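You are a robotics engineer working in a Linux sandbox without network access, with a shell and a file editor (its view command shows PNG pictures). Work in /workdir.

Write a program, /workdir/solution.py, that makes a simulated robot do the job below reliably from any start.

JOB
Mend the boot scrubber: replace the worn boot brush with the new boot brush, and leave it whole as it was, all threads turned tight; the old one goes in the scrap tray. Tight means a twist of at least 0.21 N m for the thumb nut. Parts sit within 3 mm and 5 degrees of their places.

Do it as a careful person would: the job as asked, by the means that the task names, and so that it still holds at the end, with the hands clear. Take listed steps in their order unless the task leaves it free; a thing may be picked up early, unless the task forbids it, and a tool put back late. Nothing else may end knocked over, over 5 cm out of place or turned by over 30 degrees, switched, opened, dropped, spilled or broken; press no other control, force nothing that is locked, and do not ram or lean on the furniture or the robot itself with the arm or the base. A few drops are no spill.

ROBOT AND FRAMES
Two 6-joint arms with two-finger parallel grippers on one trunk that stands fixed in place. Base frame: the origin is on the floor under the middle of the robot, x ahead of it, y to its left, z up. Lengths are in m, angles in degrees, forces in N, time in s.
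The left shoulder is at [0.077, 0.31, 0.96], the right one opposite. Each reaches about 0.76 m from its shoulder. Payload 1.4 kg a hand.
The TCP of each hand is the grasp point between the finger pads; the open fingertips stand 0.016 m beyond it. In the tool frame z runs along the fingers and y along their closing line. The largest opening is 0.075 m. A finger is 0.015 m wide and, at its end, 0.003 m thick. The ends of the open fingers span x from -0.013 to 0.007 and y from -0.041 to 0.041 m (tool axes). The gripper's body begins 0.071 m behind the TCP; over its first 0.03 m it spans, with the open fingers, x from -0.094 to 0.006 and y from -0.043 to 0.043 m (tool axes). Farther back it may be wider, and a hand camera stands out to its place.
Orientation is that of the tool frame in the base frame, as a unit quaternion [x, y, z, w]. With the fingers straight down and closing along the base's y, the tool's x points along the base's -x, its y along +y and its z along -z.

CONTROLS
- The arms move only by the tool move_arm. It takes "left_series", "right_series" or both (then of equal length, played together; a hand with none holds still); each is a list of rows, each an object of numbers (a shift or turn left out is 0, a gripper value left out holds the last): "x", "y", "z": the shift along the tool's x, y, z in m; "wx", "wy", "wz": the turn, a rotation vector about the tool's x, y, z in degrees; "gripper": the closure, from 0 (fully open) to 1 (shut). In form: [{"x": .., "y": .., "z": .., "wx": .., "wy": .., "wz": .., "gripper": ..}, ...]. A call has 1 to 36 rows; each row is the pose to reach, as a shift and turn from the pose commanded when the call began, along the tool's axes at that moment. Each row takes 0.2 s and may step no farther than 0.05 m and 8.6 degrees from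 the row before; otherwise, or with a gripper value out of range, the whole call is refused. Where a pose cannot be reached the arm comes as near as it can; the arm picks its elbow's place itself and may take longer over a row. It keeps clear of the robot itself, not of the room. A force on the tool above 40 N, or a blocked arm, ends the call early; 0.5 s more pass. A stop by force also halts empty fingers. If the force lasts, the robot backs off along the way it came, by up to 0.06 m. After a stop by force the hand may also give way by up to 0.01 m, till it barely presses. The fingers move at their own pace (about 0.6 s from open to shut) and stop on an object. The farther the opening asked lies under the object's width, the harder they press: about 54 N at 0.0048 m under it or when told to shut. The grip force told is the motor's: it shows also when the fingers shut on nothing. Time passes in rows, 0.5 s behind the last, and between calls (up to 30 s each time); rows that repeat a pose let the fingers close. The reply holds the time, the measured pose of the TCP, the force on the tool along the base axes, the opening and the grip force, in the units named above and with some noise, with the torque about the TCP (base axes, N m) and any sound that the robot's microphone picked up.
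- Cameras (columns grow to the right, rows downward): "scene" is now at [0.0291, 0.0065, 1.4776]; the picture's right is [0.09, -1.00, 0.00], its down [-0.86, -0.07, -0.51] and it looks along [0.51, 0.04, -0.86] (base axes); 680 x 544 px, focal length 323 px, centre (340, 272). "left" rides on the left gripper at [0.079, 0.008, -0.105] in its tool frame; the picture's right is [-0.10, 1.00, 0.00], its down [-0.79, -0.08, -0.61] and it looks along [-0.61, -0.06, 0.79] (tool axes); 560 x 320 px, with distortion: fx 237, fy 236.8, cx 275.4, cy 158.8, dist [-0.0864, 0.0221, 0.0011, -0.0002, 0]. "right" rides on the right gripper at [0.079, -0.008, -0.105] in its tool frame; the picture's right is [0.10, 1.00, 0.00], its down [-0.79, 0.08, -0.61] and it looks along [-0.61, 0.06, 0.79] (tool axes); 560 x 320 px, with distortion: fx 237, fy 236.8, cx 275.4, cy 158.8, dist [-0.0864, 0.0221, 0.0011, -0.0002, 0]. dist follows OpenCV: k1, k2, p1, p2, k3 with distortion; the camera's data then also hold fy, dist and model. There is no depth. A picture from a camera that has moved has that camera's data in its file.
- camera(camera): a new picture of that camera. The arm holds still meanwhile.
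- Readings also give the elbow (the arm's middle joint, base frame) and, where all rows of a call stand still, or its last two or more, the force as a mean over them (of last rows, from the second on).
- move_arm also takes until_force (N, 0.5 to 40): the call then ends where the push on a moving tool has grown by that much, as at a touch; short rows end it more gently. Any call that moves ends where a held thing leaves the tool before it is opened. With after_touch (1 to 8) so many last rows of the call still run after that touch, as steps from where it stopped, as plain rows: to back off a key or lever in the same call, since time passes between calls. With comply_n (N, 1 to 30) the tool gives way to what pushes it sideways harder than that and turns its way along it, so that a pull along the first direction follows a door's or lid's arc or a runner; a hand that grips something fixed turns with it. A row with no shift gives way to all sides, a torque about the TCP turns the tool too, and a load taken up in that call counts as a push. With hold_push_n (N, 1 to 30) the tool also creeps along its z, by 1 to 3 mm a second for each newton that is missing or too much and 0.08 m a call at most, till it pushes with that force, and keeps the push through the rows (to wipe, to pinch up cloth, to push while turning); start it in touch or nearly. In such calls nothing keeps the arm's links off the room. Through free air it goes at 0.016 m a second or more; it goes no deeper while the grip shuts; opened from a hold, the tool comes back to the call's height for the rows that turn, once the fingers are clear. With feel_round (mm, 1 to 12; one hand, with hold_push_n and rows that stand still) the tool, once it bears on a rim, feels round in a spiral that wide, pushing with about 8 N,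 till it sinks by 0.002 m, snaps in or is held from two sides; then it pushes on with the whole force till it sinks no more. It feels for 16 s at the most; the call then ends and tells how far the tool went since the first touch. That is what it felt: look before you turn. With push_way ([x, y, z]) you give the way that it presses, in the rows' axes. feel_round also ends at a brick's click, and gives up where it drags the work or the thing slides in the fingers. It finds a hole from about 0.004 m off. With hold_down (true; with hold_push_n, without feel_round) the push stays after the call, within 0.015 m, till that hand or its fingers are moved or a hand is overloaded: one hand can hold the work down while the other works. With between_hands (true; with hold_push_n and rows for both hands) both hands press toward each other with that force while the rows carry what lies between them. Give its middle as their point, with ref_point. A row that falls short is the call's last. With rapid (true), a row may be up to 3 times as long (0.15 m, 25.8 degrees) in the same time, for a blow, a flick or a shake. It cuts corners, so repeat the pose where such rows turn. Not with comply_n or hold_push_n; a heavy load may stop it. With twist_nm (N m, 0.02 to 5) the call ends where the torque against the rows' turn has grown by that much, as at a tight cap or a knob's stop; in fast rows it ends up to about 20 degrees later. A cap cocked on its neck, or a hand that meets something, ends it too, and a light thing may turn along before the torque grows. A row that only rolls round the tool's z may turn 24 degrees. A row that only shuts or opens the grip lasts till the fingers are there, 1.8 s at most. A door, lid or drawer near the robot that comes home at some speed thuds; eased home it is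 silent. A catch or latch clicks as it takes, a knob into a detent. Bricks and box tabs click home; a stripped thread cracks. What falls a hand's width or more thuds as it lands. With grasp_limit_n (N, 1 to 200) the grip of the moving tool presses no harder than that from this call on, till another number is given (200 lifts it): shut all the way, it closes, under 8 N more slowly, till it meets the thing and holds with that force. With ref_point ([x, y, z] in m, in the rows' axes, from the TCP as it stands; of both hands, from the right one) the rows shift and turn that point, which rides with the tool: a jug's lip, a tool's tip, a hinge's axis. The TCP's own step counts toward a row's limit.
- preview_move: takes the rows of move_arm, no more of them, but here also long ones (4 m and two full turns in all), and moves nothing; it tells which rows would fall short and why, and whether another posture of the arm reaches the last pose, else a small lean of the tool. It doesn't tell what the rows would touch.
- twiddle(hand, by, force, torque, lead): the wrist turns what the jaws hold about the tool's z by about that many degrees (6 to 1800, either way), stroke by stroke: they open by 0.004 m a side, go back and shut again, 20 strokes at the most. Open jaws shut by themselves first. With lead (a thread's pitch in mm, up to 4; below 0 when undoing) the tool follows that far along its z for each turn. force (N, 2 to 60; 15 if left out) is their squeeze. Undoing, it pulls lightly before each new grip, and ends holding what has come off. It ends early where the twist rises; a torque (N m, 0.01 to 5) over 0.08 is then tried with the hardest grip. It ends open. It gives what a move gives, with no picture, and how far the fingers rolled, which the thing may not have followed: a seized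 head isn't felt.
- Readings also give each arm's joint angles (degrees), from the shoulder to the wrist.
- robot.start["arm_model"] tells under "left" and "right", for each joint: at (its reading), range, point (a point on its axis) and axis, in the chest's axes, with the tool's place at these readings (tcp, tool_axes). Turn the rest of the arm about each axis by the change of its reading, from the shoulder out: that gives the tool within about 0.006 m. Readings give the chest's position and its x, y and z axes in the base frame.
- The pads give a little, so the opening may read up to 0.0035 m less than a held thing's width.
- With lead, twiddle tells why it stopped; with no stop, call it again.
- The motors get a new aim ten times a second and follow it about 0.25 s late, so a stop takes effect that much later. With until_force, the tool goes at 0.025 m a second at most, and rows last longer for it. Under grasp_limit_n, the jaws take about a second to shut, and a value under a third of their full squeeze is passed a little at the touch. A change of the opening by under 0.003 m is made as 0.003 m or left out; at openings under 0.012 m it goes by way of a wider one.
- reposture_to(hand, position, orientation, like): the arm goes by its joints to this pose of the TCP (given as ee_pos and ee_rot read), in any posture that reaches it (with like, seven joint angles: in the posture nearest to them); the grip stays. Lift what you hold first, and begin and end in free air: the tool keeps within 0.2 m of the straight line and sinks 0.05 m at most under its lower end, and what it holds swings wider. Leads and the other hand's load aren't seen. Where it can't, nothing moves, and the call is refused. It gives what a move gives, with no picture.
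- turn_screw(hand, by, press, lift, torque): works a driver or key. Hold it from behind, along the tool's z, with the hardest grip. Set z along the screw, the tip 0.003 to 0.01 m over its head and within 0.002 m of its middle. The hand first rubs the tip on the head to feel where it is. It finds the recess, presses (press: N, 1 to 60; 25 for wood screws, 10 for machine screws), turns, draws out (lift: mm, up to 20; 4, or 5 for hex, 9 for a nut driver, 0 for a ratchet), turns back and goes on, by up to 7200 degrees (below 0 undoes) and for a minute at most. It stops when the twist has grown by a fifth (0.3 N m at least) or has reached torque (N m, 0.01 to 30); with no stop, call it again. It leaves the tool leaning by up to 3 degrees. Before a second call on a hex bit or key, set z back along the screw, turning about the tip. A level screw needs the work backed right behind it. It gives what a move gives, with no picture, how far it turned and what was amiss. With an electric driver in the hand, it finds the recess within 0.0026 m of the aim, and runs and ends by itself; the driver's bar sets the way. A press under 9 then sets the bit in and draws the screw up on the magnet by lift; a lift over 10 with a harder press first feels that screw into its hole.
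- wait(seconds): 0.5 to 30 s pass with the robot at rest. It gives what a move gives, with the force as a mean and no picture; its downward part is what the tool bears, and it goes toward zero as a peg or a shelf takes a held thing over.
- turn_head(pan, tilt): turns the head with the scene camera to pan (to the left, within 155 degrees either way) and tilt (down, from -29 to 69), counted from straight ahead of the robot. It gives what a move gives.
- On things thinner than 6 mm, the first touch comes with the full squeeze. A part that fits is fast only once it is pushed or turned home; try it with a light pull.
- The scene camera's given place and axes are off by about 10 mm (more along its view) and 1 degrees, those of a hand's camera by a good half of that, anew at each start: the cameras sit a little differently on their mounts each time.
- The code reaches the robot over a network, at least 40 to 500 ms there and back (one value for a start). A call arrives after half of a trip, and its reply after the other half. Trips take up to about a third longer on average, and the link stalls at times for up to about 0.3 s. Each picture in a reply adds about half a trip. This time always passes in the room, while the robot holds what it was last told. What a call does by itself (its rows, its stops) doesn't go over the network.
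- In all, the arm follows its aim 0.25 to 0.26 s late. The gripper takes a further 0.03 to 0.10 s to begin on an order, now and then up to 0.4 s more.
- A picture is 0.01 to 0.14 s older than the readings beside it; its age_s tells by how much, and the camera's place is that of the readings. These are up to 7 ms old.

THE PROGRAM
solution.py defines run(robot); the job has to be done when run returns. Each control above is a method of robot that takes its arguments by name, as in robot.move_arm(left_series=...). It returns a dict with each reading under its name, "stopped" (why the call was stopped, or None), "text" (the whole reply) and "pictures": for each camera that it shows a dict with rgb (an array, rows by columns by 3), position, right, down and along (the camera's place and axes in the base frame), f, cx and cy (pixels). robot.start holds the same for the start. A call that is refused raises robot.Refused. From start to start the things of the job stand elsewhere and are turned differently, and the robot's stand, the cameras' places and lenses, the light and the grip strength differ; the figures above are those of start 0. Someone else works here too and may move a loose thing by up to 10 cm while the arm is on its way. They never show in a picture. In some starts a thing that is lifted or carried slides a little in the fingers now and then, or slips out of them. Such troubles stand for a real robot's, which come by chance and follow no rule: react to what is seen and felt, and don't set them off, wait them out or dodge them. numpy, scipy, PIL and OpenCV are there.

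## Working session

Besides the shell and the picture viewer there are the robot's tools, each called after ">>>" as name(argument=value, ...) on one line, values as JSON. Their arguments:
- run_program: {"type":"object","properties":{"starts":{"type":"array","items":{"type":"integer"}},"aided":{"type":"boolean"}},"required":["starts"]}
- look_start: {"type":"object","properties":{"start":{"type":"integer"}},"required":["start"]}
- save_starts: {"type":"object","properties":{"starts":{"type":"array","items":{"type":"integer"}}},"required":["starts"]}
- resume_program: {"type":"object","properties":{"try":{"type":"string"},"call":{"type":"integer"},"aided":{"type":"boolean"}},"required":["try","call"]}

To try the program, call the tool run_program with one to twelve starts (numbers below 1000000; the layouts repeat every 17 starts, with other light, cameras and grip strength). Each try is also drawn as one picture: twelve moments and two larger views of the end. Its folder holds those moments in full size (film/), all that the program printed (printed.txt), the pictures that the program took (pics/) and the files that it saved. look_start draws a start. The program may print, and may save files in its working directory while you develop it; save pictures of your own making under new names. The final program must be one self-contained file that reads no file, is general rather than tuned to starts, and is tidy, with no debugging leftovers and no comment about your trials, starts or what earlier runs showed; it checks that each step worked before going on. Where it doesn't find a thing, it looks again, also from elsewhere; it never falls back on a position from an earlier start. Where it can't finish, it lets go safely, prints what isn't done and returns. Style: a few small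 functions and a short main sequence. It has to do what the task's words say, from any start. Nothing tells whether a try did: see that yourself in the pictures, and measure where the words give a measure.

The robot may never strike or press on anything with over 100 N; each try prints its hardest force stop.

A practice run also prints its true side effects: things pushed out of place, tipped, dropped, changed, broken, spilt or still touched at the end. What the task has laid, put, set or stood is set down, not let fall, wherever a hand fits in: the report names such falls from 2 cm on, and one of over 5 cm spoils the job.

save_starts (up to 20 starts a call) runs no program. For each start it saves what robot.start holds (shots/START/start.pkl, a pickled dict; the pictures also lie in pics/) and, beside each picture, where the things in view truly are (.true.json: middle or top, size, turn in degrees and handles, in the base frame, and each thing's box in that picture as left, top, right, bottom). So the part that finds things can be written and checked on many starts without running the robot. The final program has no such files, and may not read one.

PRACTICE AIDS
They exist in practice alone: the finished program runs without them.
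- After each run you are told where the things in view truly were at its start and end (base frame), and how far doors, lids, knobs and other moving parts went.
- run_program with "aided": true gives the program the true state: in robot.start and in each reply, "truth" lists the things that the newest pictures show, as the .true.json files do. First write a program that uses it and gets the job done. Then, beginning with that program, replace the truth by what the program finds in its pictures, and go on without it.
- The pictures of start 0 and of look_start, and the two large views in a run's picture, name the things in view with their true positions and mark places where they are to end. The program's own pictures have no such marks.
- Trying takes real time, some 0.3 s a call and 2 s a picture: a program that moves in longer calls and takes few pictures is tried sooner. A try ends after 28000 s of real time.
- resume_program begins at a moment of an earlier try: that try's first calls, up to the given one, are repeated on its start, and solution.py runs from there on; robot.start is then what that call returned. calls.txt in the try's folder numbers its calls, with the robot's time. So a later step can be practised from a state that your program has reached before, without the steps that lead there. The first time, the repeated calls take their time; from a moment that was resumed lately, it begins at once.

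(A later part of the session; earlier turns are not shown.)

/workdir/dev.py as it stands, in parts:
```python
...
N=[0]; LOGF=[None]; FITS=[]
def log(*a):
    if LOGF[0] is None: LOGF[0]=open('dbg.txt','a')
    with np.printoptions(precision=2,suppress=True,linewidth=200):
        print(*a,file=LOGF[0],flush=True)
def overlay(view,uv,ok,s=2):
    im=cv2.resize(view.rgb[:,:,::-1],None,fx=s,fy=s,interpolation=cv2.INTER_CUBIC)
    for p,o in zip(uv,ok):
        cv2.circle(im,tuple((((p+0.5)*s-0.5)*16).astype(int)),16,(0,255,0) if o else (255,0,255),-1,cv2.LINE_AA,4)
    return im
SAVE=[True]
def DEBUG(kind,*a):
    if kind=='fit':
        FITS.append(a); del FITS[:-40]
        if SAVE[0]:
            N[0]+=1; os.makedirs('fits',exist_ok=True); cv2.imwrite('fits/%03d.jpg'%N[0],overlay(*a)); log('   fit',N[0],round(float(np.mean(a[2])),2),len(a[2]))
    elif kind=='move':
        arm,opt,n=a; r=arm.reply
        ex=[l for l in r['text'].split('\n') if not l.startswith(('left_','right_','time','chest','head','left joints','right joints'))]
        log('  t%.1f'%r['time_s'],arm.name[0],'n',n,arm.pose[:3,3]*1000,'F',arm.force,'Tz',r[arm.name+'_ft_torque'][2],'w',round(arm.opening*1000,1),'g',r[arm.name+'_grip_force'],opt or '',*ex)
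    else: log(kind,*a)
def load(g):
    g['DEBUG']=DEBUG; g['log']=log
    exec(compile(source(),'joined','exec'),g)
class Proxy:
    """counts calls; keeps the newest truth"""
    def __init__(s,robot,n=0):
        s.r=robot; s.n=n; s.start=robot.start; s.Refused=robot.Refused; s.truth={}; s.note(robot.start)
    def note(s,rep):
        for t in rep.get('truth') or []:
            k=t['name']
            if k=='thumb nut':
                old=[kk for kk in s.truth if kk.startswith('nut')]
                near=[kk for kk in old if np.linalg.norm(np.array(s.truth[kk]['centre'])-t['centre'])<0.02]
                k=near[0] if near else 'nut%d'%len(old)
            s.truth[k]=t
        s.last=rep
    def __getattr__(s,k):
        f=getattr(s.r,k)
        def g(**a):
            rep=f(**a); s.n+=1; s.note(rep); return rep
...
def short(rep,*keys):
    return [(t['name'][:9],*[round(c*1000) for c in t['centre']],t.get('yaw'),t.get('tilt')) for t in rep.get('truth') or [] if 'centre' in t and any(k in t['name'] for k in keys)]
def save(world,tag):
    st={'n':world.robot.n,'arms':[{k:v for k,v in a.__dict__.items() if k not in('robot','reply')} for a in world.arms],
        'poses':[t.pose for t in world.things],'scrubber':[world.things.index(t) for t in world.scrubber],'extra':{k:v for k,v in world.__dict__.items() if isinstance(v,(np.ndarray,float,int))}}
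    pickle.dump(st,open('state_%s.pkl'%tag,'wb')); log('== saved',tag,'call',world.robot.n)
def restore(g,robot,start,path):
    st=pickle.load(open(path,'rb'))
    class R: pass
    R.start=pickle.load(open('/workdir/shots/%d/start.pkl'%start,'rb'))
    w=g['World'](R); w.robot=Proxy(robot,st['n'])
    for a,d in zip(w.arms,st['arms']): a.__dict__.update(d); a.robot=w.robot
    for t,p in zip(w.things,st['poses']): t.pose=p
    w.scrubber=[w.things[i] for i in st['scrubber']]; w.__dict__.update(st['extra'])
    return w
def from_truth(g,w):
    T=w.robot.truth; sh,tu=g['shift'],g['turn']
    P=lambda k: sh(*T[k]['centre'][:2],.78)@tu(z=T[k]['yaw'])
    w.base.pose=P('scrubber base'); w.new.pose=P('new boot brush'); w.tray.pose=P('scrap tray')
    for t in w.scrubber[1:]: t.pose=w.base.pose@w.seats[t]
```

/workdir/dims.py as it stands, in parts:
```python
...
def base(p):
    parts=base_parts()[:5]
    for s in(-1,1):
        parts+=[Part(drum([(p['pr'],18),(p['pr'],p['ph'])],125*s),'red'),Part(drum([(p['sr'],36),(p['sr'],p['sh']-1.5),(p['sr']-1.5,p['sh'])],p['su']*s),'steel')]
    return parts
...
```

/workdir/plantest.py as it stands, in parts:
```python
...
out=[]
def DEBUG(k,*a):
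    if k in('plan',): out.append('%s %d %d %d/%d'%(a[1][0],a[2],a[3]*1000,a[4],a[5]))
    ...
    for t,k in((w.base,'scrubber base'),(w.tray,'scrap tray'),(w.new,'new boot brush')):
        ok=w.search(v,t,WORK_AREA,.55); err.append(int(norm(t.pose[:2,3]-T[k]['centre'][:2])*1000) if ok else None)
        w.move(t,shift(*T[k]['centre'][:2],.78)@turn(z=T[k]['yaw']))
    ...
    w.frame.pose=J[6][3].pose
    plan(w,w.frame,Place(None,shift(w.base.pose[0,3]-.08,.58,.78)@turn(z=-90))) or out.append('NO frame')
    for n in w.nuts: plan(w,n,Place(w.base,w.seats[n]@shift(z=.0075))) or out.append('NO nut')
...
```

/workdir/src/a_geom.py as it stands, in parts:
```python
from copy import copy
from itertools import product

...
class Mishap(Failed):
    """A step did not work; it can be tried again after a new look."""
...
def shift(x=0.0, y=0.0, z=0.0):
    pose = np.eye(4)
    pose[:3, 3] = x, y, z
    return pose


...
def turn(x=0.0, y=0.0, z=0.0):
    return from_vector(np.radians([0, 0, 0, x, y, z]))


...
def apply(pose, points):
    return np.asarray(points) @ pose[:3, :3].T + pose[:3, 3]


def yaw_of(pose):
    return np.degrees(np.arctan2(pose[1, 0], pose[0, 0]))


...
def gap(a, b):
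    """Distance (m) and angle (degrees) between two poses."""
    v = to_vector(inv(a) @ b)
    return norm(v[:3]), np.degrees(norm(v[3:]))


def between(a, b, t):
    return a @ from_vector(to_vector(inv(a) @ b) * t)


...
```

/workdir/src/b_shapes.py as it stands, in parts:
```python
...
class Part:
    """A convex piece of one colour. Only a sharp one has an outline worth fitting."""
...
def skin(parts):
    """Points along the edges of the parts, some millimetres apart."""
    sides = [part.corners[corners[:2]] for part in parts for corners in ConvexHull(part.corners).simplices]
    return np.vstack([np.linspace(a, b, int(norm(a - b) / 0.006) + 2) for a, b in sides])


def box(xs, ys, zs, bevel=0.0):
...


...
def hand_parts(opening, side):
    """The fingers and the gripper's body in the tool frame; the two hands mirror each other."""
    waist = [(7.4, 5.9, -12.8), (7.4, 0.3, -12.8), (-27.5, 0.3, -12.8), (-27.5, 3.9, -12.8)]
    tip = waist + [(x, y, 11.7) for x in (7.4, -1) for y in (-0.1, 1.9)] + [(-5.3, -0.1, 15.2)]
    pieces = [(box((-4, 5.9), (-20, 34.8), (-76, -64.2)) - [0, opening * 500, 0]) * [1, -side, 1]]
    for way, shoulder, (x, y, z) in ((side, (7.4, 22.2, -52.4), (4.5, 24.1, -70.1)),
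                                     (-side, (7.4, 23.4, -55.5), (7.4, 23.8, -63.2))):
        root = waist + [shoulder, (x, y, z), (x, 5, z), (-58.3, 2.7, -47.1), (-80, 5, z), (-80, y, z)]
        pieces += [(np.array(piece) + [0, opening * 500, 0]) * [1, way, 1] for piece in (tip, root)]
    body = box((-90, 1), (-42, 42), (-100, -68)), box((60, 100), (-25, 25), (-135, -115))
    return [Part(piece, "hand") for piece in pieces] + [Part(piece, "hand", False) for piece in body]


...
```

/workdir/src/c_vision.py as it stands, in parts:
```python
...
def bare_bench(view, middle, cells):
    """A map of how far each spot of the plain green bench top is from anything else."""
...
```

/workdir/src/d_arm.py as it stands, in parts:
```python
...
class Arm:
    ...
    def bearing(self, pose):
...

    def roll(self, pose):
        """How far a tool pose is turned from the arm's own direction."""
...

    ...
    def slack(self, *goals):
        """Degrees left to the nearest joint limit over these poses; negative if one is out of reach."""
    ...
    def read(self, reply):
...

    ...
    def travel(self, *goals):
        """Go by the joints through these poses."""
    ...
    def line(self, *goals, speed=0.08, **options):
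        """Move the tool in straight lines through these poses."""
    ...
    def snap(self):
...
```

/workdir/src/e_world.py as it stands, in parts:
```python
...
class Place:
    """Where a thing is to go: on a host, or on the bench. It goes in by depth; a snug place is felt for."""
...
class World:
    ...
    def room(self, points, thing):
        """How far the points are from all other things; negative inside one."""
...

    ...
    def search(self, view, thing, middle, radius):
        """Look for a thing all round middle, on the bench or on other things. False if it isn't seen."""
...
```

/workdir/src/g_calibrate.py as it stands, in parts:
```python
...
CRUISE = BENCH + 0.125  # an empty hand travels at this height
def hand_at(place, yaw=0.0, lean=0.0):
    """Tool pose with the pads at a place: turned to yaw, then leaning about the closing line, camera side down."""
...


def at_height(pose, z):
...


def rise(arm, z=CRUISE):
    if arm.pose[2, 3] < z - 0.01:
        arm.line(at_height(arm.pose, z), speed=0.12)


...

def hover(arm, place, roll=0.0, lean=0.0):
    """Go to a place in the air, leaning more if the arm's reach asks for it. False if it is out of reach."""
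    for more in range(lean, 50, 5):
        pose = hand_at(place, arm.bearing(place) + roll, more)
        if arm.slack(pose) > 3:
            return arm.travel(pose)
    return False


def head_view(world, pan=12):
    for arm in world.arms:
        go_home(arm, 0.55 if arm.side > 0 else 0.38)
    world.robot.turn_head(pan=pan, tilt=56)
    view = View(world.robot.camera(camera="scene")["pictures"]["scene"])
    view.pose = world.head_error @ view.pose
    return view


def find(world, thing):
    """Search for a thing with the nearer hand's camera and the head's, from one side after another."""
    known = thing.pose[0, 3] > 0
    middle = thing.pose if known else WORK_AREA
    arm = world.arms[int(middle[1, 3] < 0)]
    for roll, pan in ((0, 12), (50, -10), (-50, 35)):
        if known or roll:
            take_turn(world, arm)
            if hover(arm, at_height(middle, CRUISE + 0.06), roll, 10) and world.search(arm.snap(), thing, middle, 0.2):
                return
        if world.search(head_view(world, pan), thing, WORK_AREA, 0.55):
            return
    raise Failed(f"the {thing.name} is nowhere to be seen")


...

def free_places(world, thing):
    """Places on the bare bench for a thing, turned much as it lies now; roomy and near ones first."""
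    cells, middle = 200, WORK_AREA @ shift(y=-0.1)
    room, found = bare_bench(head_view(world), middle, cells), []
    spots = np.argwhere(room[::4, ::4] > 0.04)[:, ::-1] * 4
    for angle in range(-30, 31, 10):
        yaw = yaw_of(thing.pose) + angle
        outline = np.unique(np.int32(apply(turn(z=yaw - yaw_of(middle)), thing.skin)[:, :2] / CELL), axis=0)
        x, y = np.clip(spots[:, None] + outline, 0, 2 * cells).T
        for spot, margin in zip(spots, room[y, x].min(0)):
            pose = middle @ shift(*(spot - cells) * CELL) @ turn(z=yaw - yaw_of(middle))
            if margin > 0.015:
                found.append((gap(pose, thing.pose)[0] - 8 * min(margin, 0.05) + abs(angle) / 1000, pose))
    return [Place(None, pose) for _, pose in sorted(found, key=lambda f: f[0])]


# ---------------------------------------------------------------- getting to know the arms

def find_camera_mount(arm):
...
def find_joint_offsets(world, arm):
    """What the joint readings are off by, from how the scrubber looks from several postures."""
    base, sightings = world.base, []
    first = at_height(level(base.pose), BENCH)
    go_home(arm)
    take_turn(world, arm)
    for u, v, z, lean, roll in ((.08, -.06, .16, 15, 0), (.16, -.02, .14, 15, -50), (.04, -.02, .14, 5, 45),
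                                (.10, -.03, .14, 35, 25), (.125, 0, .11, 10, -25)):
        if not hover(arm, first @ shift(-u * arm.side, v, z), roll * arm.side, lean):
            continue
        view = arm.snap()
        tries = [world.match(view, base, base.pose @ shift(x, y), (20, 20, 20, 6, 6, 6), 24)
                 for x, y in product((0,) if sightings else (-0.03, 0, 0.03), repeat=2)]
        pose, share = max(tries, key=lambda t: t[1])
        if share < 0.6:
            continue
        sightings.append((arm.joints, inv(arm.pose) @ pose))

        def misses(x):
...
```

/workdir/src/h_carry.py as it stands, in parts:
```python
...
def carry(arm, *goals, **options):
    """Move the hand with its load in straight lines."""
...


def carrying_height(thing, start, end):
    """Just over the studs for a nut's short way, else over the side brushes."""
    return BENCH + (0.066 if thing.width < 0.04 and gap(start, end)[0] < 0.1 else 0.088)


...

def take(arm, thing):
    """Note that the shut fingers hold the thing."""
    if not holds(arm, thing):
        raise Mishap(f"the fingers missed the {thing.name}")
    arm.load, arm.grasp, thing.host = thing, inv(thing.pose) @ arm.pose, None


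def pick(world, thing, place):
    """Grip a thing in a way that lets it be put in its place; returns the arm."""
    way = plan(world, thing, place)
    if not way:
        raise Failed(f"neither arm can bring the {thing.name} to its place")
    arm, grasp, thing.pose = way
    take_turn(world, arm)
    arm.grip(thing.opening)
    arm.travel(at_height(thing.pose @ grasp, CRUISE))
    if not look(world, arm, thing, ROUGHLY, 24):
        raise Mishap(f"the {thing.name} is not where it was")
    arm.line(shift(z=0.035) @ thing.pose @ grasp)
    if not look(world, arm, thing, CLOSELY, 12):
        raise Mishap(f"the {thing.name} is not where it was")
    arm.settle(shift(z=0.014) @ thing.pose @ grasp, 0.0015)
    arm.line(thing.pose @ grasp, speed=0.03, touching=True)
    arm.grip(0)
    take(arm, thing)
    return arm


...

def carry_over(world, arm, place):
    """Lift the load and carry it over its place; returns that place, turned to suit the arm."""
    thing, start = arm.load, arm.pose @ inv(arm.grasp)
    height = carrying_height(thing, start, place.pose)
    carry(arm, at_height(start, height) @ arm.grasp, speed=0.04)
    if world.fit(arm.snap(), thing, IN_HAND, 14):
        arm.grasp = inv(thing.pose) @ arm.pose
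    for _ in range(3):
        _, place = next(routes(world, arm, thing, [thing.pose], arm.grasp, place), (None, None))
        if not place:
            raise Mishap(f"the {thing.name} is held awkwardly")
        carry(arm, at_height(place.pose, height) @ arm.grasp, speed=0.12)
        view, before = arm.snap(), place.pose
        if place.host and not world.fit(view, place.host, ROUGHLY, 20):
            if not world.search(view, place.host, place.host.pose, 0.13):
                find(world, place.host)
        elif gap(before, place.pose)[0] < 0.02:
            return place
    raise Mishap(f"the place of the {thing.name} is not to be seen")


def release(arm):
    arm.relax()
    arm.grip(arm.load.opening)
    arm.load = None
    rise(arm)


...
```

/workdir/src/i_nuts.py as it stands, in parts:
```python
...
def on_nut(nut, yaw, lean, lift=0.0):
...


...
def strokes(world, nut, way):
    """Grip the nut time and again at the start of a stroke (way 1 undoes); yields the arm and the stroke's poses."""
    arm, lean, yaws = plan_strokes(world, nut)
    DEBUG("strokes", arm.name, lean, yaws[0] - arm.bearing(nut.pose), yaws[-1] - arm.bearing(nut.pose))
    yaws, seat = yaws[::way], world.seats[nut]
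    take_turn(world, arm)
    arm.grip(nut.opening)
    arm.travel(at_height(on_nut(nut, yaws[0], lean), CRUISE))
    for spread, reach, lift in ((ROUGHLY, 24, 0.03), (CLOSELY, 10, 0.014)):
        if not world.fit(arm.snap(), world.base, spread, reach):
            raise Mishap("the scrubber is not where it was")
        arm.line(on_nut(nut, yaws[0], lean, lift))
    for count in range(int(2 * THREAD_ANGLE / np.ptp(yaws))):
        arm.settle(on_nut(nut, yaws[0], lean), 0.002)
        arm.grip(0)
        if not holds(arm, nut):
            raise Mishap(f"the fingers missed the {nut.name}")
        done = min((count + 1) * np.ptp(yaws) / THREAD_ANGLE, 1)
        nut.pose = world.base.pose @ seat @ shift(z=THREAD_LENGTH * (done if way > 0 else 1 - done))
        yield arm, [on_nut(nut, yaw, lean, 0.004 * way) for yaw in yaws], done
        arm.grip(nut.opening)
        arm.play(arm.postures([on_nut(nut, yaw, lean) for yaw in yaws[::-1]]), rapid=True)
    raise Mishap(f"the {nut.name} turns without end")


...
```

```bash
cd /workdir && python - <<'E'
s=open('src/b_shapes.py').read()
s=s.replace('''    body = box((-90, 1), (-42, 42), (-100, -68)), box((60, 100), (-25, 25), (-135, -115))
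    return [Part(piece, "hand") for piece in pieces] + [Part(piece, "hand", False) for piece in body]''',
'''    return [Part(piece, "hand") for piece in pieces] + [Part(box((-90, 1), (-42, 42), (-100, -68)), "hand", False)]


def hand_skin(opening, side):
    return skin(hand_parts(opening, side) + [Part(box((60, 100), (-28, 28), (-125, -90)), "hand")])  # with the camera''')
s=s.replace("def hand_skin","@cache\ndef hand_skin")
open('src/b_shapes.py','w').write(s)
s=open('src/a_geom.py').read()
s=s.replace("from itertools","from functools import cache\nfrom itertools")
open('src/a_geom.py','w').write(s)

s=open('src/g_calibrate.py').read()
s=s.replace('''def rise(arm, z=CRUISE):
    if arm.pose[2, 3] < z - 0.01:
        arm.line(at_height(arm.pose, z), speed=0.12)
''','''def aloft(arm, pose, z=CRUISE):
    """The tool pose at that height, tipped outward as far as the arm's reach asks for."""
    pose = at_height(pose, z)
    pivot = shift(*pose[:3, 3]) @ turn(z=arm.bearing(pose))
    return max((pivot @ turn(y=-tip) @ inv(pivot) @ pose for tip in range(0, 50, 5)), key=lambda p: min(arm.slack(p), 4))


def rise(arm, z=CRUISE):
    if arm.pose[2, 3] < z - 0.01:
        arm.line(*[aloft(arm, arm.pose, step) for step in np.linspace(arm.pose[2, 3], z, 5)[1:]], speed=0.15)
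''')
a=s.index('def hover'); b=s.index('def head_view')
s=s[:a]+'''def hover(arm, place, z, roll, lean):
    arm.travel(aloft(arm, hand_at(place, arm.bearing(place) + roll, lean), z))


'''+s[b:]
s=s.replace('''            if hover(arm, at_height(middle, CRUISE + 0.06), roll, 10) and world.search(arm.snap(), thing, middle, 0.2):''',
'''            hover(arm, middle, CRUISE + 0.06, roll, 10)
            if world.search(arm.snap(), thing, middle, 0.2):''')
s=s.replace('''        if not hover(arm, first @ shift(-u * arm.side, v, z), roll * arm.side, lean):
            continue
''','''        hover(arm, first @ shift(-u * arm.side, v), BENCH + z, roll * arm.side, lean)
''')
s=s.replace("range(-30, 31, 10)","range(-90, 91, 15)").replace(", turned much as it lies now;",";")
open('src/g_calibrate.py','w').write(s)

s=open('src/h_carry.py').read()
a=s.index('def carrying_height'); b=s.index('def take(')
s=s[:a]+'''def way_between(world, thing, start, end):
    """Poses that lift a thing over the scrubber and take it across, turning it mostly on the open side."""
    height = 0.066 if thing in world.nuts and gap(start, end)[0] < 0.1 else 0.088
    outward = gap(end, world.base.pose)[0] > gap(start, world.base.pose)[0]
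    turned = [between(start, end, t * t if outward else t * (2 - t)) for t in np.linspace(0, 1, 7)]
    return [shift(*(xy - pose[:2, 3])) @ at_height(pose, BENCH + height)
            for xy, pose in zip(np.linspace(start[:2, 3], end[:2, 3], 7), turned)]


def fits_hand(world, arm, thing, pose, margin):
    """Whether the arm reaches this tool pose and has room there to open its fingers."""
    return arm.slack(pose) > margin and world.room(apply(pose, hand_skin(thing.opening, arm.side)), thing) > 0.002


def route(world, arm, thing, starts, grasp, place, margin):
    """The easiest of the start poses and turn of the place between which the arm can carry a thing; or None."""
    def effort(start, end):
        return gap(start, end.pose)[1] + abs(arm.roll(start @ grasp)) + abs(arm.roll(end.pose @ grasp))

    ends = [end for end in map(place.turned, thing.turns) if starts and fits_hand(world, arm, thing, end.pose @ grasp, margin)]
    for start, end in sorted(product(starts, ends), key=lambda pair: effort(*pair)):
        swing = np.radians(gap(start, end.pose)[1]) * thing.skin.max()
        if swing < 0.3 and arm.slack(*[pose @ grasp for pose in way_between(world, thing, start, end.pose)]) > margin:
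            return start, end
    return None


def plan(world, thing, place):
    """An arm, a grasp (the tool's pose in the thing's frame) and the thing's pose to go with it; or None."""
    def effort(arm, lean, offset, margin):
        return abs(lean - 3) + 400 * abs(offset) - 1.5 * margin - 50 * arm.side * (thing.pose[1, 3] + place.pose[1, 3])

    ways = product(world.arms, range(-25, 41, 5), thing.offsets, (4, 12))
    for arm, lean, offset, margin in sorted(ways, key=lambda way: effort(*way)):
        grasp = hand_at(shift(offset, 0, thing.hold), 0, lean)
        starts = [thing.pose @ turn(z=angle) for angle in thing.turns]
        starts = [start for start in starts if fits_hand(world, arm, thing, start @ grasp, margin)]
        found = route(world, arm, thing, starts, grasp, place, margin)
        if found:
            DEBUG("plan", thing.name, arm.name, lean, offset, arm.roll(found[0] @ grasp), arm.roll(found[1].pose @ grasp))
            return arm, grasp, found[0]
    return None


'''+s[b:]
s=s.replace("arm.travel(at_height(thing.pose @ grasp, CRUISE))","arm.travel(aloft(arm, thing.pose @ grasp))")
a=s.index('def carry_over'); b=s.index('def release')
s=s[:a]+'''def carry_over(world, arm, place):
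    """Lift the load and carry it over its place; returns that place, turned to suit the arm."""
    thing, start = arm.load, arm.pose @ inv(arm.grasp)
    carry(arm, way_between(world, thing, start, place.pose)[0] @ arm.grasp, speed=0.04)
    if world.fit(arm.snap(), thing, IN_HAND, 14):
        arm.grasp = inv(thing.pose) @ arm.pose
    for _ in range(3):
        start = arm.pose @ inv(arm.grasp)
        found = route(world, arm, thing, [start], arm.grasp, place, 0)
        if not found:
            raise Mishap(f"the {thing.name} is held awkwardly")
        place = found[1]
        carry(arm, *[pose @ arm.grasp for pose in way_between(world, thing, start, place.pose)], speed=0.16)
        view, before = arm.snap(), place.pose
        if place.host and not world.fit(view, place.host, ROUGHLY, 20):
            if not world.search(view, place.host, place.host.pose, 0.13):
                find(world, place.host)
        elif gap(before, place.pose)[0] < 0.02:
            return place
    raise Mishap(f"the place of the {thing.name} is not to be seen")


'''+s[b:]
open('src/h_carry.py','w').write(s)
s=open('src/i_nuts.py').read()
s=s.replace("arm.travel(at_height(on_nut(nut, yaws[0], lean), CRUISE))","arm.travel(aloft(arm, on_nut(nut, yaws[0], lean)))")
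open('src/i_nuts.py','w').write(s)
s=open('plantest.py').read()
s=s.replace("ok=w.search(v,t,WORK_AREA,.55); err.append(int(norm(t.pose[:2,3]-T[k]['centre'][:2])*1000) if ok else None)","pass")
s=s.replace("plan(w,w.frame,Place(None,shift(w.base.pose[0,3]-.08,.58,.78)@turn(z=-90))) or out.append('NO frame')","""head_view=lambda w: v
    P=free_places(w,w.frame); p=next((p for p in P[:400:8] if plan(w,w.frame,p)),None); out.append('NO frame' if not p else '%d:(%d,%d,%d)'%(P.index(p),*p.pose[:2,3]*1000,yaw_of(p.pose)))""")
open('plantest.py','w').write(s)
E
python plantest.py
```

```text
0 [] l 0 200 | r 0 200 | r 5 0 42/-1 | l 15 0 67/-61 | l -5 0 119/60 | 0:(336,476,-86) | l 5 0 7/5 | r 5 0 -11/-4 0 2
1 [] l 0 200 | r 0 200 | r 5 0 27/-20 | l 5 0 -7/-54 | l -15 0 -53/-126 | 0:(228,404,-95) | l 5 0 9/4 | r 5 0 -13/-3 0 1
2 [] l 0 200 | r 0 200 | r 20 0 38/-12 | l 5 0 19/-62 | l 0 0 118/58 | 0:(312,452,-90) | l 5 0 1/0 | r 5 0 1/8 0 2
3 [] l 0 200 | r 0 200 | r 15 0 54/0 | l 10 0 13/-51 | l 10 0 -51/-91 | 0:(348,320,-86) | l 5 0 0/-4 | r 5 0 3/7 0 2
4 [] l 5 200 | r 5 200 | r 35 0 41/-3 | l 25 0 -25/-72 | NO frame | l 5 0 -5/-6 | r 5 0 4/70 0 3
5 [] l 0 200 | r 0 200 | r 20 0 32/-15 | l 5 0 -72/-71 | r 20 0 32/-13 | 0:(443,-376,-24) | l 5 0 -8/-8 | r 5 0 -5/1 0 2
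6 [] l 0 200 | r 0 200 | r 10 0 37/-8 | l 5 0 16/-59 | l -5 0 120/49 | 0:(324,476,-97) | l 5 0 6/3 | r 5 0 1/8 0 2
7 [] l 0 200 | r 5 200 | r 25 0 54/-11 | l 5 0 70/-52 | l 5 0 -52/-102 | 0:(384,404,-84) | l 5 0 -2/-6 | r 5 0 2/6 0 2
8 [] l 5 200 | r 5 200 | r 30 0 47/-4 | l 30 0 -44/-66 | NO frame | l 5 0 -17/-59 | r 5 0 13/78 0 4
9 [] l 0 200 | r 0 200 | r 5 0 45/0 | l 15 0 70/-56 | l 10 0 -56/-105 | 0:(372,332,-99) | l 5 0 -6/-9 | r 5 0 -7/0 0 2
10 [] l 0 200 | r 0 200 | r 15 0 35/-23 | l 5 0 1/-59 | l -5 0 121/27 | 0:(324,560,-108) | l 5 0 4/1 | r 5 0 -2/5 0 2
11 [] l 0 200 | r 0 200 | r 5 0 56/0 | l 10 0 -73/-45 | l 10 0 -45/-92 | 0:(372,332,-86) | l 5 0 7/1 | r 5 0 7/11 0 2
12 [] l 0 200 | r 0 200 | r 15 0 40/-5 | l 5 0 7/-63 | NO frame | l 5 0 3/1 | r 5 0 4/11 0 2
13 [] l 0 200 | r 10 100 | r 35 0 63/-7 | l 20 0 21/-50 | NO frame | l 5 0 2/-2 | r 10 0 -7/-4 0 4
14 [] l 0 200 | r 0 200 | r 5 0 60/3 | l 5 0 12/-25 | l 5 0 -25/-106 | 0:(336,452,-77) | l 5 0 16/6 | r 5 0 -2/0 0 2
15 [] l 10 166 | l 15 100 | r 40 -40 35/-14 | l 20 20 -21/-83 | NO frame | l 10 0 -1/0 | l 15 0 11/8 0 9
16 [] l 0 200 | r 0 200 | r 5 0 42/8 | l 15 0 39/-55 | l 10 0 -55/-109 | 0:(312,392,-89) | l 5 0 -4/-8 | r 5 0 -9/-1 0 2
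```

```bash
cd /workdir && python - <<'E'
s=open('src/g_calibrate.py').read()
a=s.index('def free_places'); b=s.index('# ---------------------------------------------------------------- getting')
s=s[:a]+'''def free_places(world, thing):
    """Places on the bare bench for a thing, roomy and near ones first."""
    cells, found = 200, []
    room = bare_bench(head_view(world), WORK_AREA, cells)
    spots = np.argwhere(room[::3, ::3] > 0.04)[:, ::-1] * 3
    for angle in range(0, 180, 15):
        footprint = np.unique(np.int32(apply(turn(z=angle), thing.skin)[:, :2] / CELL), axis=0)
        x, y = np.clip(spots[:, None] + footprint, 0, 2 * cells).T
        margins, offsets = room[y, x].min(0), (spots - cells) * CELL
        costs = norm(offsets - (inv(WORK_AREA) @ thing.pose)[:2, 3], axis=1) - 8 * np.minimum(margins, 0.05)
        while (margins > 0.015).any():
            best = np.argmin(np.where(margins > 0.015, costs, np.inf))
            found.append((costs[best], Place(None, WORK_AREA @ shift(*offsets[best]) @ turn(z=angle))))
            margins[norm(offsets - offsets[best], axis=1) < 0.06] = 0
    return [place for _, place in sorted(found, key=lambda f: f[0])]


'''+s[b:]
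open('src/g_calibrate.py','w').write(s)
s=open('src/h_carry.py').read()
s=s.replace("[:400:8]","")
open('src/h_carry.py','w').write(s)
s=open('dev.py').read()
a=s.index('def save(')
s=s[:a]+'''def save(world,tag):
    ix=lambda t: None if t is None else world.things.index(t)
    st={'n':world.robot.n,'arms':[{k:v for k,v in a.__dict__.items() if k not in('robot','reply')}|{'load':ix(a.load)} for a in world.arms],
        'poses':[(t.pose,ix(t.host)) for t in world.things],'extra':{k:v for k,v in world.__dict__.items() if isinstance(v,(np.ndarray,float,int))}}
    pickle.dump(st,open('state_%s.pkl'%tag,'wb')); log('== saved',tag,'call',world.robot.n)
def restore(g,robot,path):
    st=pickle.load(open(path,'rb'))
    class R: start=pickle.load(open(os.path.dirname(path)+'/start.pkl','rb'))
    pickle.dump(R.start,open('start.pkl','wb'))
    w=g['World'](R); w.robot=Proxy(robot,st['n']); th=lambda i: None if i is None else w.things[i]
    for a,d in zip(w.arms,st['arms']): a.__dict__.update(d); a.robot=w.robot; a.load=th(a.load)
    for t,(p,h) in zip(w.things,st['poses']): t.pose=p; t.host=th(h)
    w.__dict__.update(st['extra']); r=w.robot.wait(seconds=.5)
    for a in w.arms: a.read(r)
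    return w
def main(g,robot,resume=None,first=0,last=99):
    import traceback
    if resume: w=restore(g,robot,resume)
    else: pickle.dump(robot.start,open('start.pkl','wb')); w=g['World'](Proxy(robot))
    ROBOT[0]=w.robot
    for i,(name,f,*a) in enumerate(g['job'](w)):
        if not first<=i<=last: continue
        log('=====',i,name)
        try: f(w,*a)
        except Exception as e: log('FAILED',i,name,repr(e),traceback.format_exc()[-700:]); print('FAILED',name,e); break
        save(w,str(i))
    else: log('ALL DONE')
    for a in w.arms: g['let_go'](a); g['go_home'](a)
    w.robot.camera(camera='scene')
ROBOT=[None]
'''
s=s.replace("    else: log(kind,*a)","""    else:
        log(kind,*a)
        if kind in('put','MISHAP','aligned') and ROBOT[0]: log('    truth',ROBOT[0].n,*short(ROBOT[0].last if kind=='put' else ROBOT[0].seen,'scrubber base','boot','frame','nut','tray'))""")
s=s.replace("        s.last=rep","        s.last=rep\n        if rep.get('truth'): s.seen=rep").replace("s.truth={};","s.truth={}; s.seen={};")
s=s.replace("log('   fit',N[0],round(float(np.mean(a[2])),2),len(a[2]))","LAST[0]=(N[0],len(a[2]))").replace("SAVE=[True]","SAVE=[True]; LAST=[0]")
s=s.replace("        log(kind,*a)\n","        log(kind,*a,*(['fit',LAST[0]] if kind=='look' else []))\n")
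s=s.replace("cv2.imwrite('fits/%03d.jpg'%N[0],overlay(*a))","cv2.imwrite('fits/%03d.jpg'%N[0],overlay(*a),[1,80])")
open('dev.py','w').write(s)
E
cat > solution.py <<'E'
import sys; sys.path.insert(0,'/workdir')
import dev; dev.load(globals())
def run(robot): dev.main(globals(),robot)
E
sed -i 's/P\[:400:8\]/P/' plantest.py; python plantest.py | cut -d'|' -f5,6,8
```

```text
 r 5 0 42/-1 | 0:(416,-497,-30) | r 5 0 -11/-4 0 2
 l -10 0 -53/-123 | 0:(228,412,-90) | r 5 0 -13/-3 0 1
 l 0 0 118/44 | 0:(336,465,-105) | r 5 0 1/8 0 2
 l 10 0 -51/-96 | 0:(354,331,-90) | r 5 0 3/7 0 2
 r 30 0 41/8 | 0:(506,-497,-15) | r 5 0 4/70 0 3
 r 20 0 32/-19 | 0:(434,-371,-30) | r 5 0 -5/1 0 2
 l 5 0 -59/-50 | 0:(489,339,-45) | r 5 0 1/8 0 1
 l 5 0 -52/-108 | 0:(372,403,-90) | r 5 0 2/6 0 2
 r 30 0 47/-11 | 0:(561,-470,-30) | r 5 0 13/78 0 4
 l 10 0 -56/-98 | 0:(363,339,-90) | r 5 0 -7/0 0 2
 l -5 0 121/41 | 0:(327,601,-90) | r 5 0 -2/5 0 1
 l 10 0 -45/-96 | 0:(372,331,-90) | r 5 0 7/11 0 2
 l 20 0 -63/16 | 0:(606,286,-165) | r 5 0 4/11 0 2
 r 35 0 63/6 | 2:(515,-479,-15) | r 10 0 -7/-4 0 4
 l 5 0 -25/-64 | 0:(327,394,-45) | r 5 0 -2/0 0 1
 NO frame | l 10 0 -1/0 
 l 10 0 -55/-110 | 0:(318,394,-90) | r 5 0 -9/-1 0 1
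```

>>> run_program(starts=[34,37,44], aided=true)

```text
start 34: the program ran to its end; ended at 397 s after 226 calls; force stops 0; side effects: none; picture: runs/017_start34/film.png
truly, at the start (base frame, m): scrubber base middle [0.438, -0.03, 0.819], turned -102.0 degrees; new boot brush middle [0.424, 0.309, 0.802], turned -112.0 degrees; scraper frame middle [0.438, -0.03, 0.828], turned -102.0 degrees; thumb nut middle [0.464, 0.092, 0.828], turned -102.0 degrees; thumb nut middle [0.411, -0.152, 0.828], turned -102.0 degrees; worn boot brush middle [0.438, -0.03, 0.818], turned -102.0 degrees; scrap top [0.442, -0.294, 0.784], turned -91.0 degrees; scrap tray middle [0.442, -0.294, 0.795], turned -91.0 degrees; right bench drawer middle [0.456, -0.237, 0.662], slid to 0.0 (shut 0.0, open 0.33); middle bench drawer middle [0.456, 0.27, 0.662], slid to 0.0 (shut 0.0, open 0.33)
truly, at the end (base frame, m): scrubber base middle [0.437, -0.03, 0.819], turned -102.0 degrees; new boot brush middle [0.424, 0.309, 0.802], turned -112.0 degrees; scraper frame middle [0.437, -0.03, 0.828], turned -102.0 degrees; thumb nut middle [0.4, 0.106, 0.807], turned 132.0 degrees; thumb nut middle [0.346, -0.138, 0.807], turned -142.0 degrees; worn boot brush middle [0.437, -0.03, 0.818], turned -102.0 degrees; scrap top [0.442, -0.294, 0.784], turned -91.0 degrees; scrap tray middle [0.442, -0.294, 0.795], turned -91.0 degrees; middle bench drawer middle [0.456, 0.27, 0.662], slid to 0.0 (shut 0.0, open 0.33); sole brush middle [0.6, -0.43, 0.797], turned -70.0 degrees; right bench drawer middle [0.456, -0.237, 0.662], slid to 0.0 (shut 0.0, open 0.33)
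truly, parts that move: right bench drawer slides from 0 (shut) to 330 (open) mm: 0 at the start, 0 to 0 on the way, 0 at the end; middle bench drawer slides from 0 (shut) to 330 (open) mm: 0 at the start, 0 to 0 on the way, 0 at the end; left small cupboard door turns from 0 (shut) to 112 (open) degrees: 0 at the start, 0 to 0 on the way, 0 at the end; right small cupboard door turns from 0 (shut) to 112 (open) degrees: 0 at the start, 0 to 0 on the way, 0 at the end
Trying again: the left nut is held awkwardly.
Trying again: the scraper frame is not where it was.
FAILED take off the scraper frame neither arm can bring the scraper frame to its place

start 37: the program ran to its end; ended at 403 s after 237 calls; force stops 0; side effects: none; picture: runs/017_start37/film.png
truly, at the start (base frame, m): scrubber base middle [0.452, 0.017, 0.819], turned -87.0 degrees; new boot brush middle [0.511, 0.273, 0.802], turned 10.0 degrees; scraper frame middle [0.452, 0.017, 0.828], turned -87.0 degrees; thumb nut middle [0.444, 0.142, 0.828], turned -87.0 degrees; thumb nut middle [0.459, -0.108, 0.828], turned -87.0 degrees; worn boot brush middle [0.452, 0.017, 0.818], turned -87.0 degrees; scrap top [0.432, -0.292, 0.784], turned -89.0 degrees; scrap tray middle [0.432, -0.292, 0.795], turned -89.0 degrees; right bench drawer middle [0.456, -0.237, 0.662], slid to 0.0 (shut 0.0, open 0.33); scrubber leaflet middle [0.69, -0.092, 0.913], turned -87.0 degrees; middle bench drawer middle [0.456, 0.27, 0.662], slid to 0.0 (shut 0.0, open 0.33)
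truly, at the end (base frame, m): scrubber base middle [0.451, 0.017, 0.819], turned -86.0 degrees; new boot brush middle [0.511, 0.273, 0.802], turned 10.0 degrees; scraper frame middle [0.347, 0.351, 0.791], turned -90.0 degrees; thumb nut middle [0.375, 0.138, 0.807], turned -140.0 degrees; thumb nut middle [0.387, -0.119, 0.807], turned -157.0 degrees; worn boot brush middle [0.451, 0.017, 0.818], turned -86.0 degrees; scrap top [0.432, -0.292, 0.784], turned -89.0 degrees; scrap tray middle [0.432, -0.292, 0.795], turned -89.0 degrees; middle bench drawer middle [0.456, 0.27, 0.662], slid to 0.0 (shut 0.0, open 0.33); sole brush middle [0.6, -0.43, 0.797], turned -70.0 degrees; right bench drawer middle [0.456, -0.237, 0.662], slid to 0.0 (shut 0.0, open 0.33)
truly, parts that move: right bench drawer slides from 0 (shut) to 330 (open) mm: 0 at the start, 0 to 0 on the way, 0 at the end; middle bench drawer slides from 0 (shut) to 330 (open) mm: 0 at the start, 0 to 0 on the way, 0 at the end; left small cupboard door turns from 0 (shut) to 112 (open) degrees: 0 at the start, 0 to 0 on the way, 0 at the end; right small cupboard door turns from 0 (shut) to 112 (open) degrees: 0 at the start, 0 to 0 on the way, 0 at the end
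Trying again: the worn brush is not where it was.
Trying again: the fingers missed the worn brush.
FAILED put the worn brush in the scrap tray neither arm can bring the worn brush to its place

start 44: the program ran to its end; ended at 475 s after 249 calls; force stops 0; side effects: none; picture: runs/017_start44/film.png
truly, at the start (base frame, m): scrubber base middle [0.368, 0.094, 0.819], turned -93.0 degrees; new boot brush middle [0.359, 0.354, 0.802], turned 12.0 degrees; scraper frame middle [0.368, 0.094, 0.828], turned -93.0 degrees; thumb nut middle [0.375, 0.218, 0.828], turned -93.0 degrees; thumb nut middle [0.361, -0.031, 0.828], turned -93.0 degrees; worn boot brush middle [0.368, 0.094, 0.818], turned -93.0 degrees; scrap top [0.365, -0.188, 0.784], turned -93.0 degrees; scrap tray middle [0.365, -0.188, 0.795], turned -93.0 degrees; middle bench drawer middle [0.406, 0.32, 0.662], slid to 0.0 (shut 0.0, open 0.33); scrubber leaflet middle [0.634, 0.021, 0.913], turned -92.0 degrees; right bench drawer middle [0.406, -0.187, 0.662], slid to 0.0 (shut 0.0, open 0.33); olive duster middle [0.606, 0.434, 0.793], its own corners [[0.668, 0.496, 0.781], [0.549, 0.475, 0.782], [0.549, 0.405, 0.782], [0.67, 0.399, 0.782]], 36% lying open
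truly, at the end (base frame, m): scrubber base middle [0.368, 0.094, 0.819], turned -93.0 degrees; new boot brush middle [0.359, 0.354, 0.802], turned 12.0 degrees; scraper frame middle [0.368, 0.094, 0.828], turned -93.0 degrees; thumb nut middle [0.306, 0.223, 0.807], turned -149.0 degrees; thumb nut middle [0.295, -0.027, 0.807], turned -104.0 degrees; worn boot brush middle [0.368, 0.094, 0.818], turned -93.0 degrees; scrap top [0.365, -0.188, 0.784], turned -93.0 degrees; scrap tray middle [0.365, -0.188, 0.795], turned -93.0 degrees; sole brush middle [0.55, -0.38, 0.797], turned -70.0 degrees; middle bench drawer middle [0.406, 0.32, 0.662], slid to 0.0 (shut 0.0, open 0.33); right bench drawer middle [0.406, -0.187, 0.662], slid to 0.0 (shut 0.0, open 0.33); olive duster middle [0.606, 0.434, 0.793], its own corners [[0.668, 0.496, 0.781], [0.549, 0.475, 0.782], [0.549, 0.405, 0.782], [0.67, 0.399, 0.782]], 36% lying open
truly, parts that move: middle bench drawer slides from 0 (shut) to 330 (open) mm: 0 at the start, 0 to 0 on the way, 0 at the end; right bench drawer slides from 0 (shut) to 330 (open) mm: 0 at the start, 0 to 0 on the way, 0 at the end; left small cupboard door turns from 0 (shut) to 112 (open) degrees: 0 at the start, 0 to 0 on the way, 0 at the end; right small cupboard door turns from 0 (shut) to 112 (open) degrees: 0 at the start, 0 to 0 on the way, 0 at the end
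Trying again: the scraper frame is not where it was.
Trying again: the scraper frame is not where it was.
Trying again: the scraper frame is not where it was.
Trying again: the scraper frame is not where it was.
Trying again: the scraper frame is not where it was.
Trying again: the scraper frame is not where it was.
Trying again: the scraper frame is not where it was.
Trying again: the scraper frame is not where it was.
FAILED take off the scraper frame the scraper frame is not in its place
```

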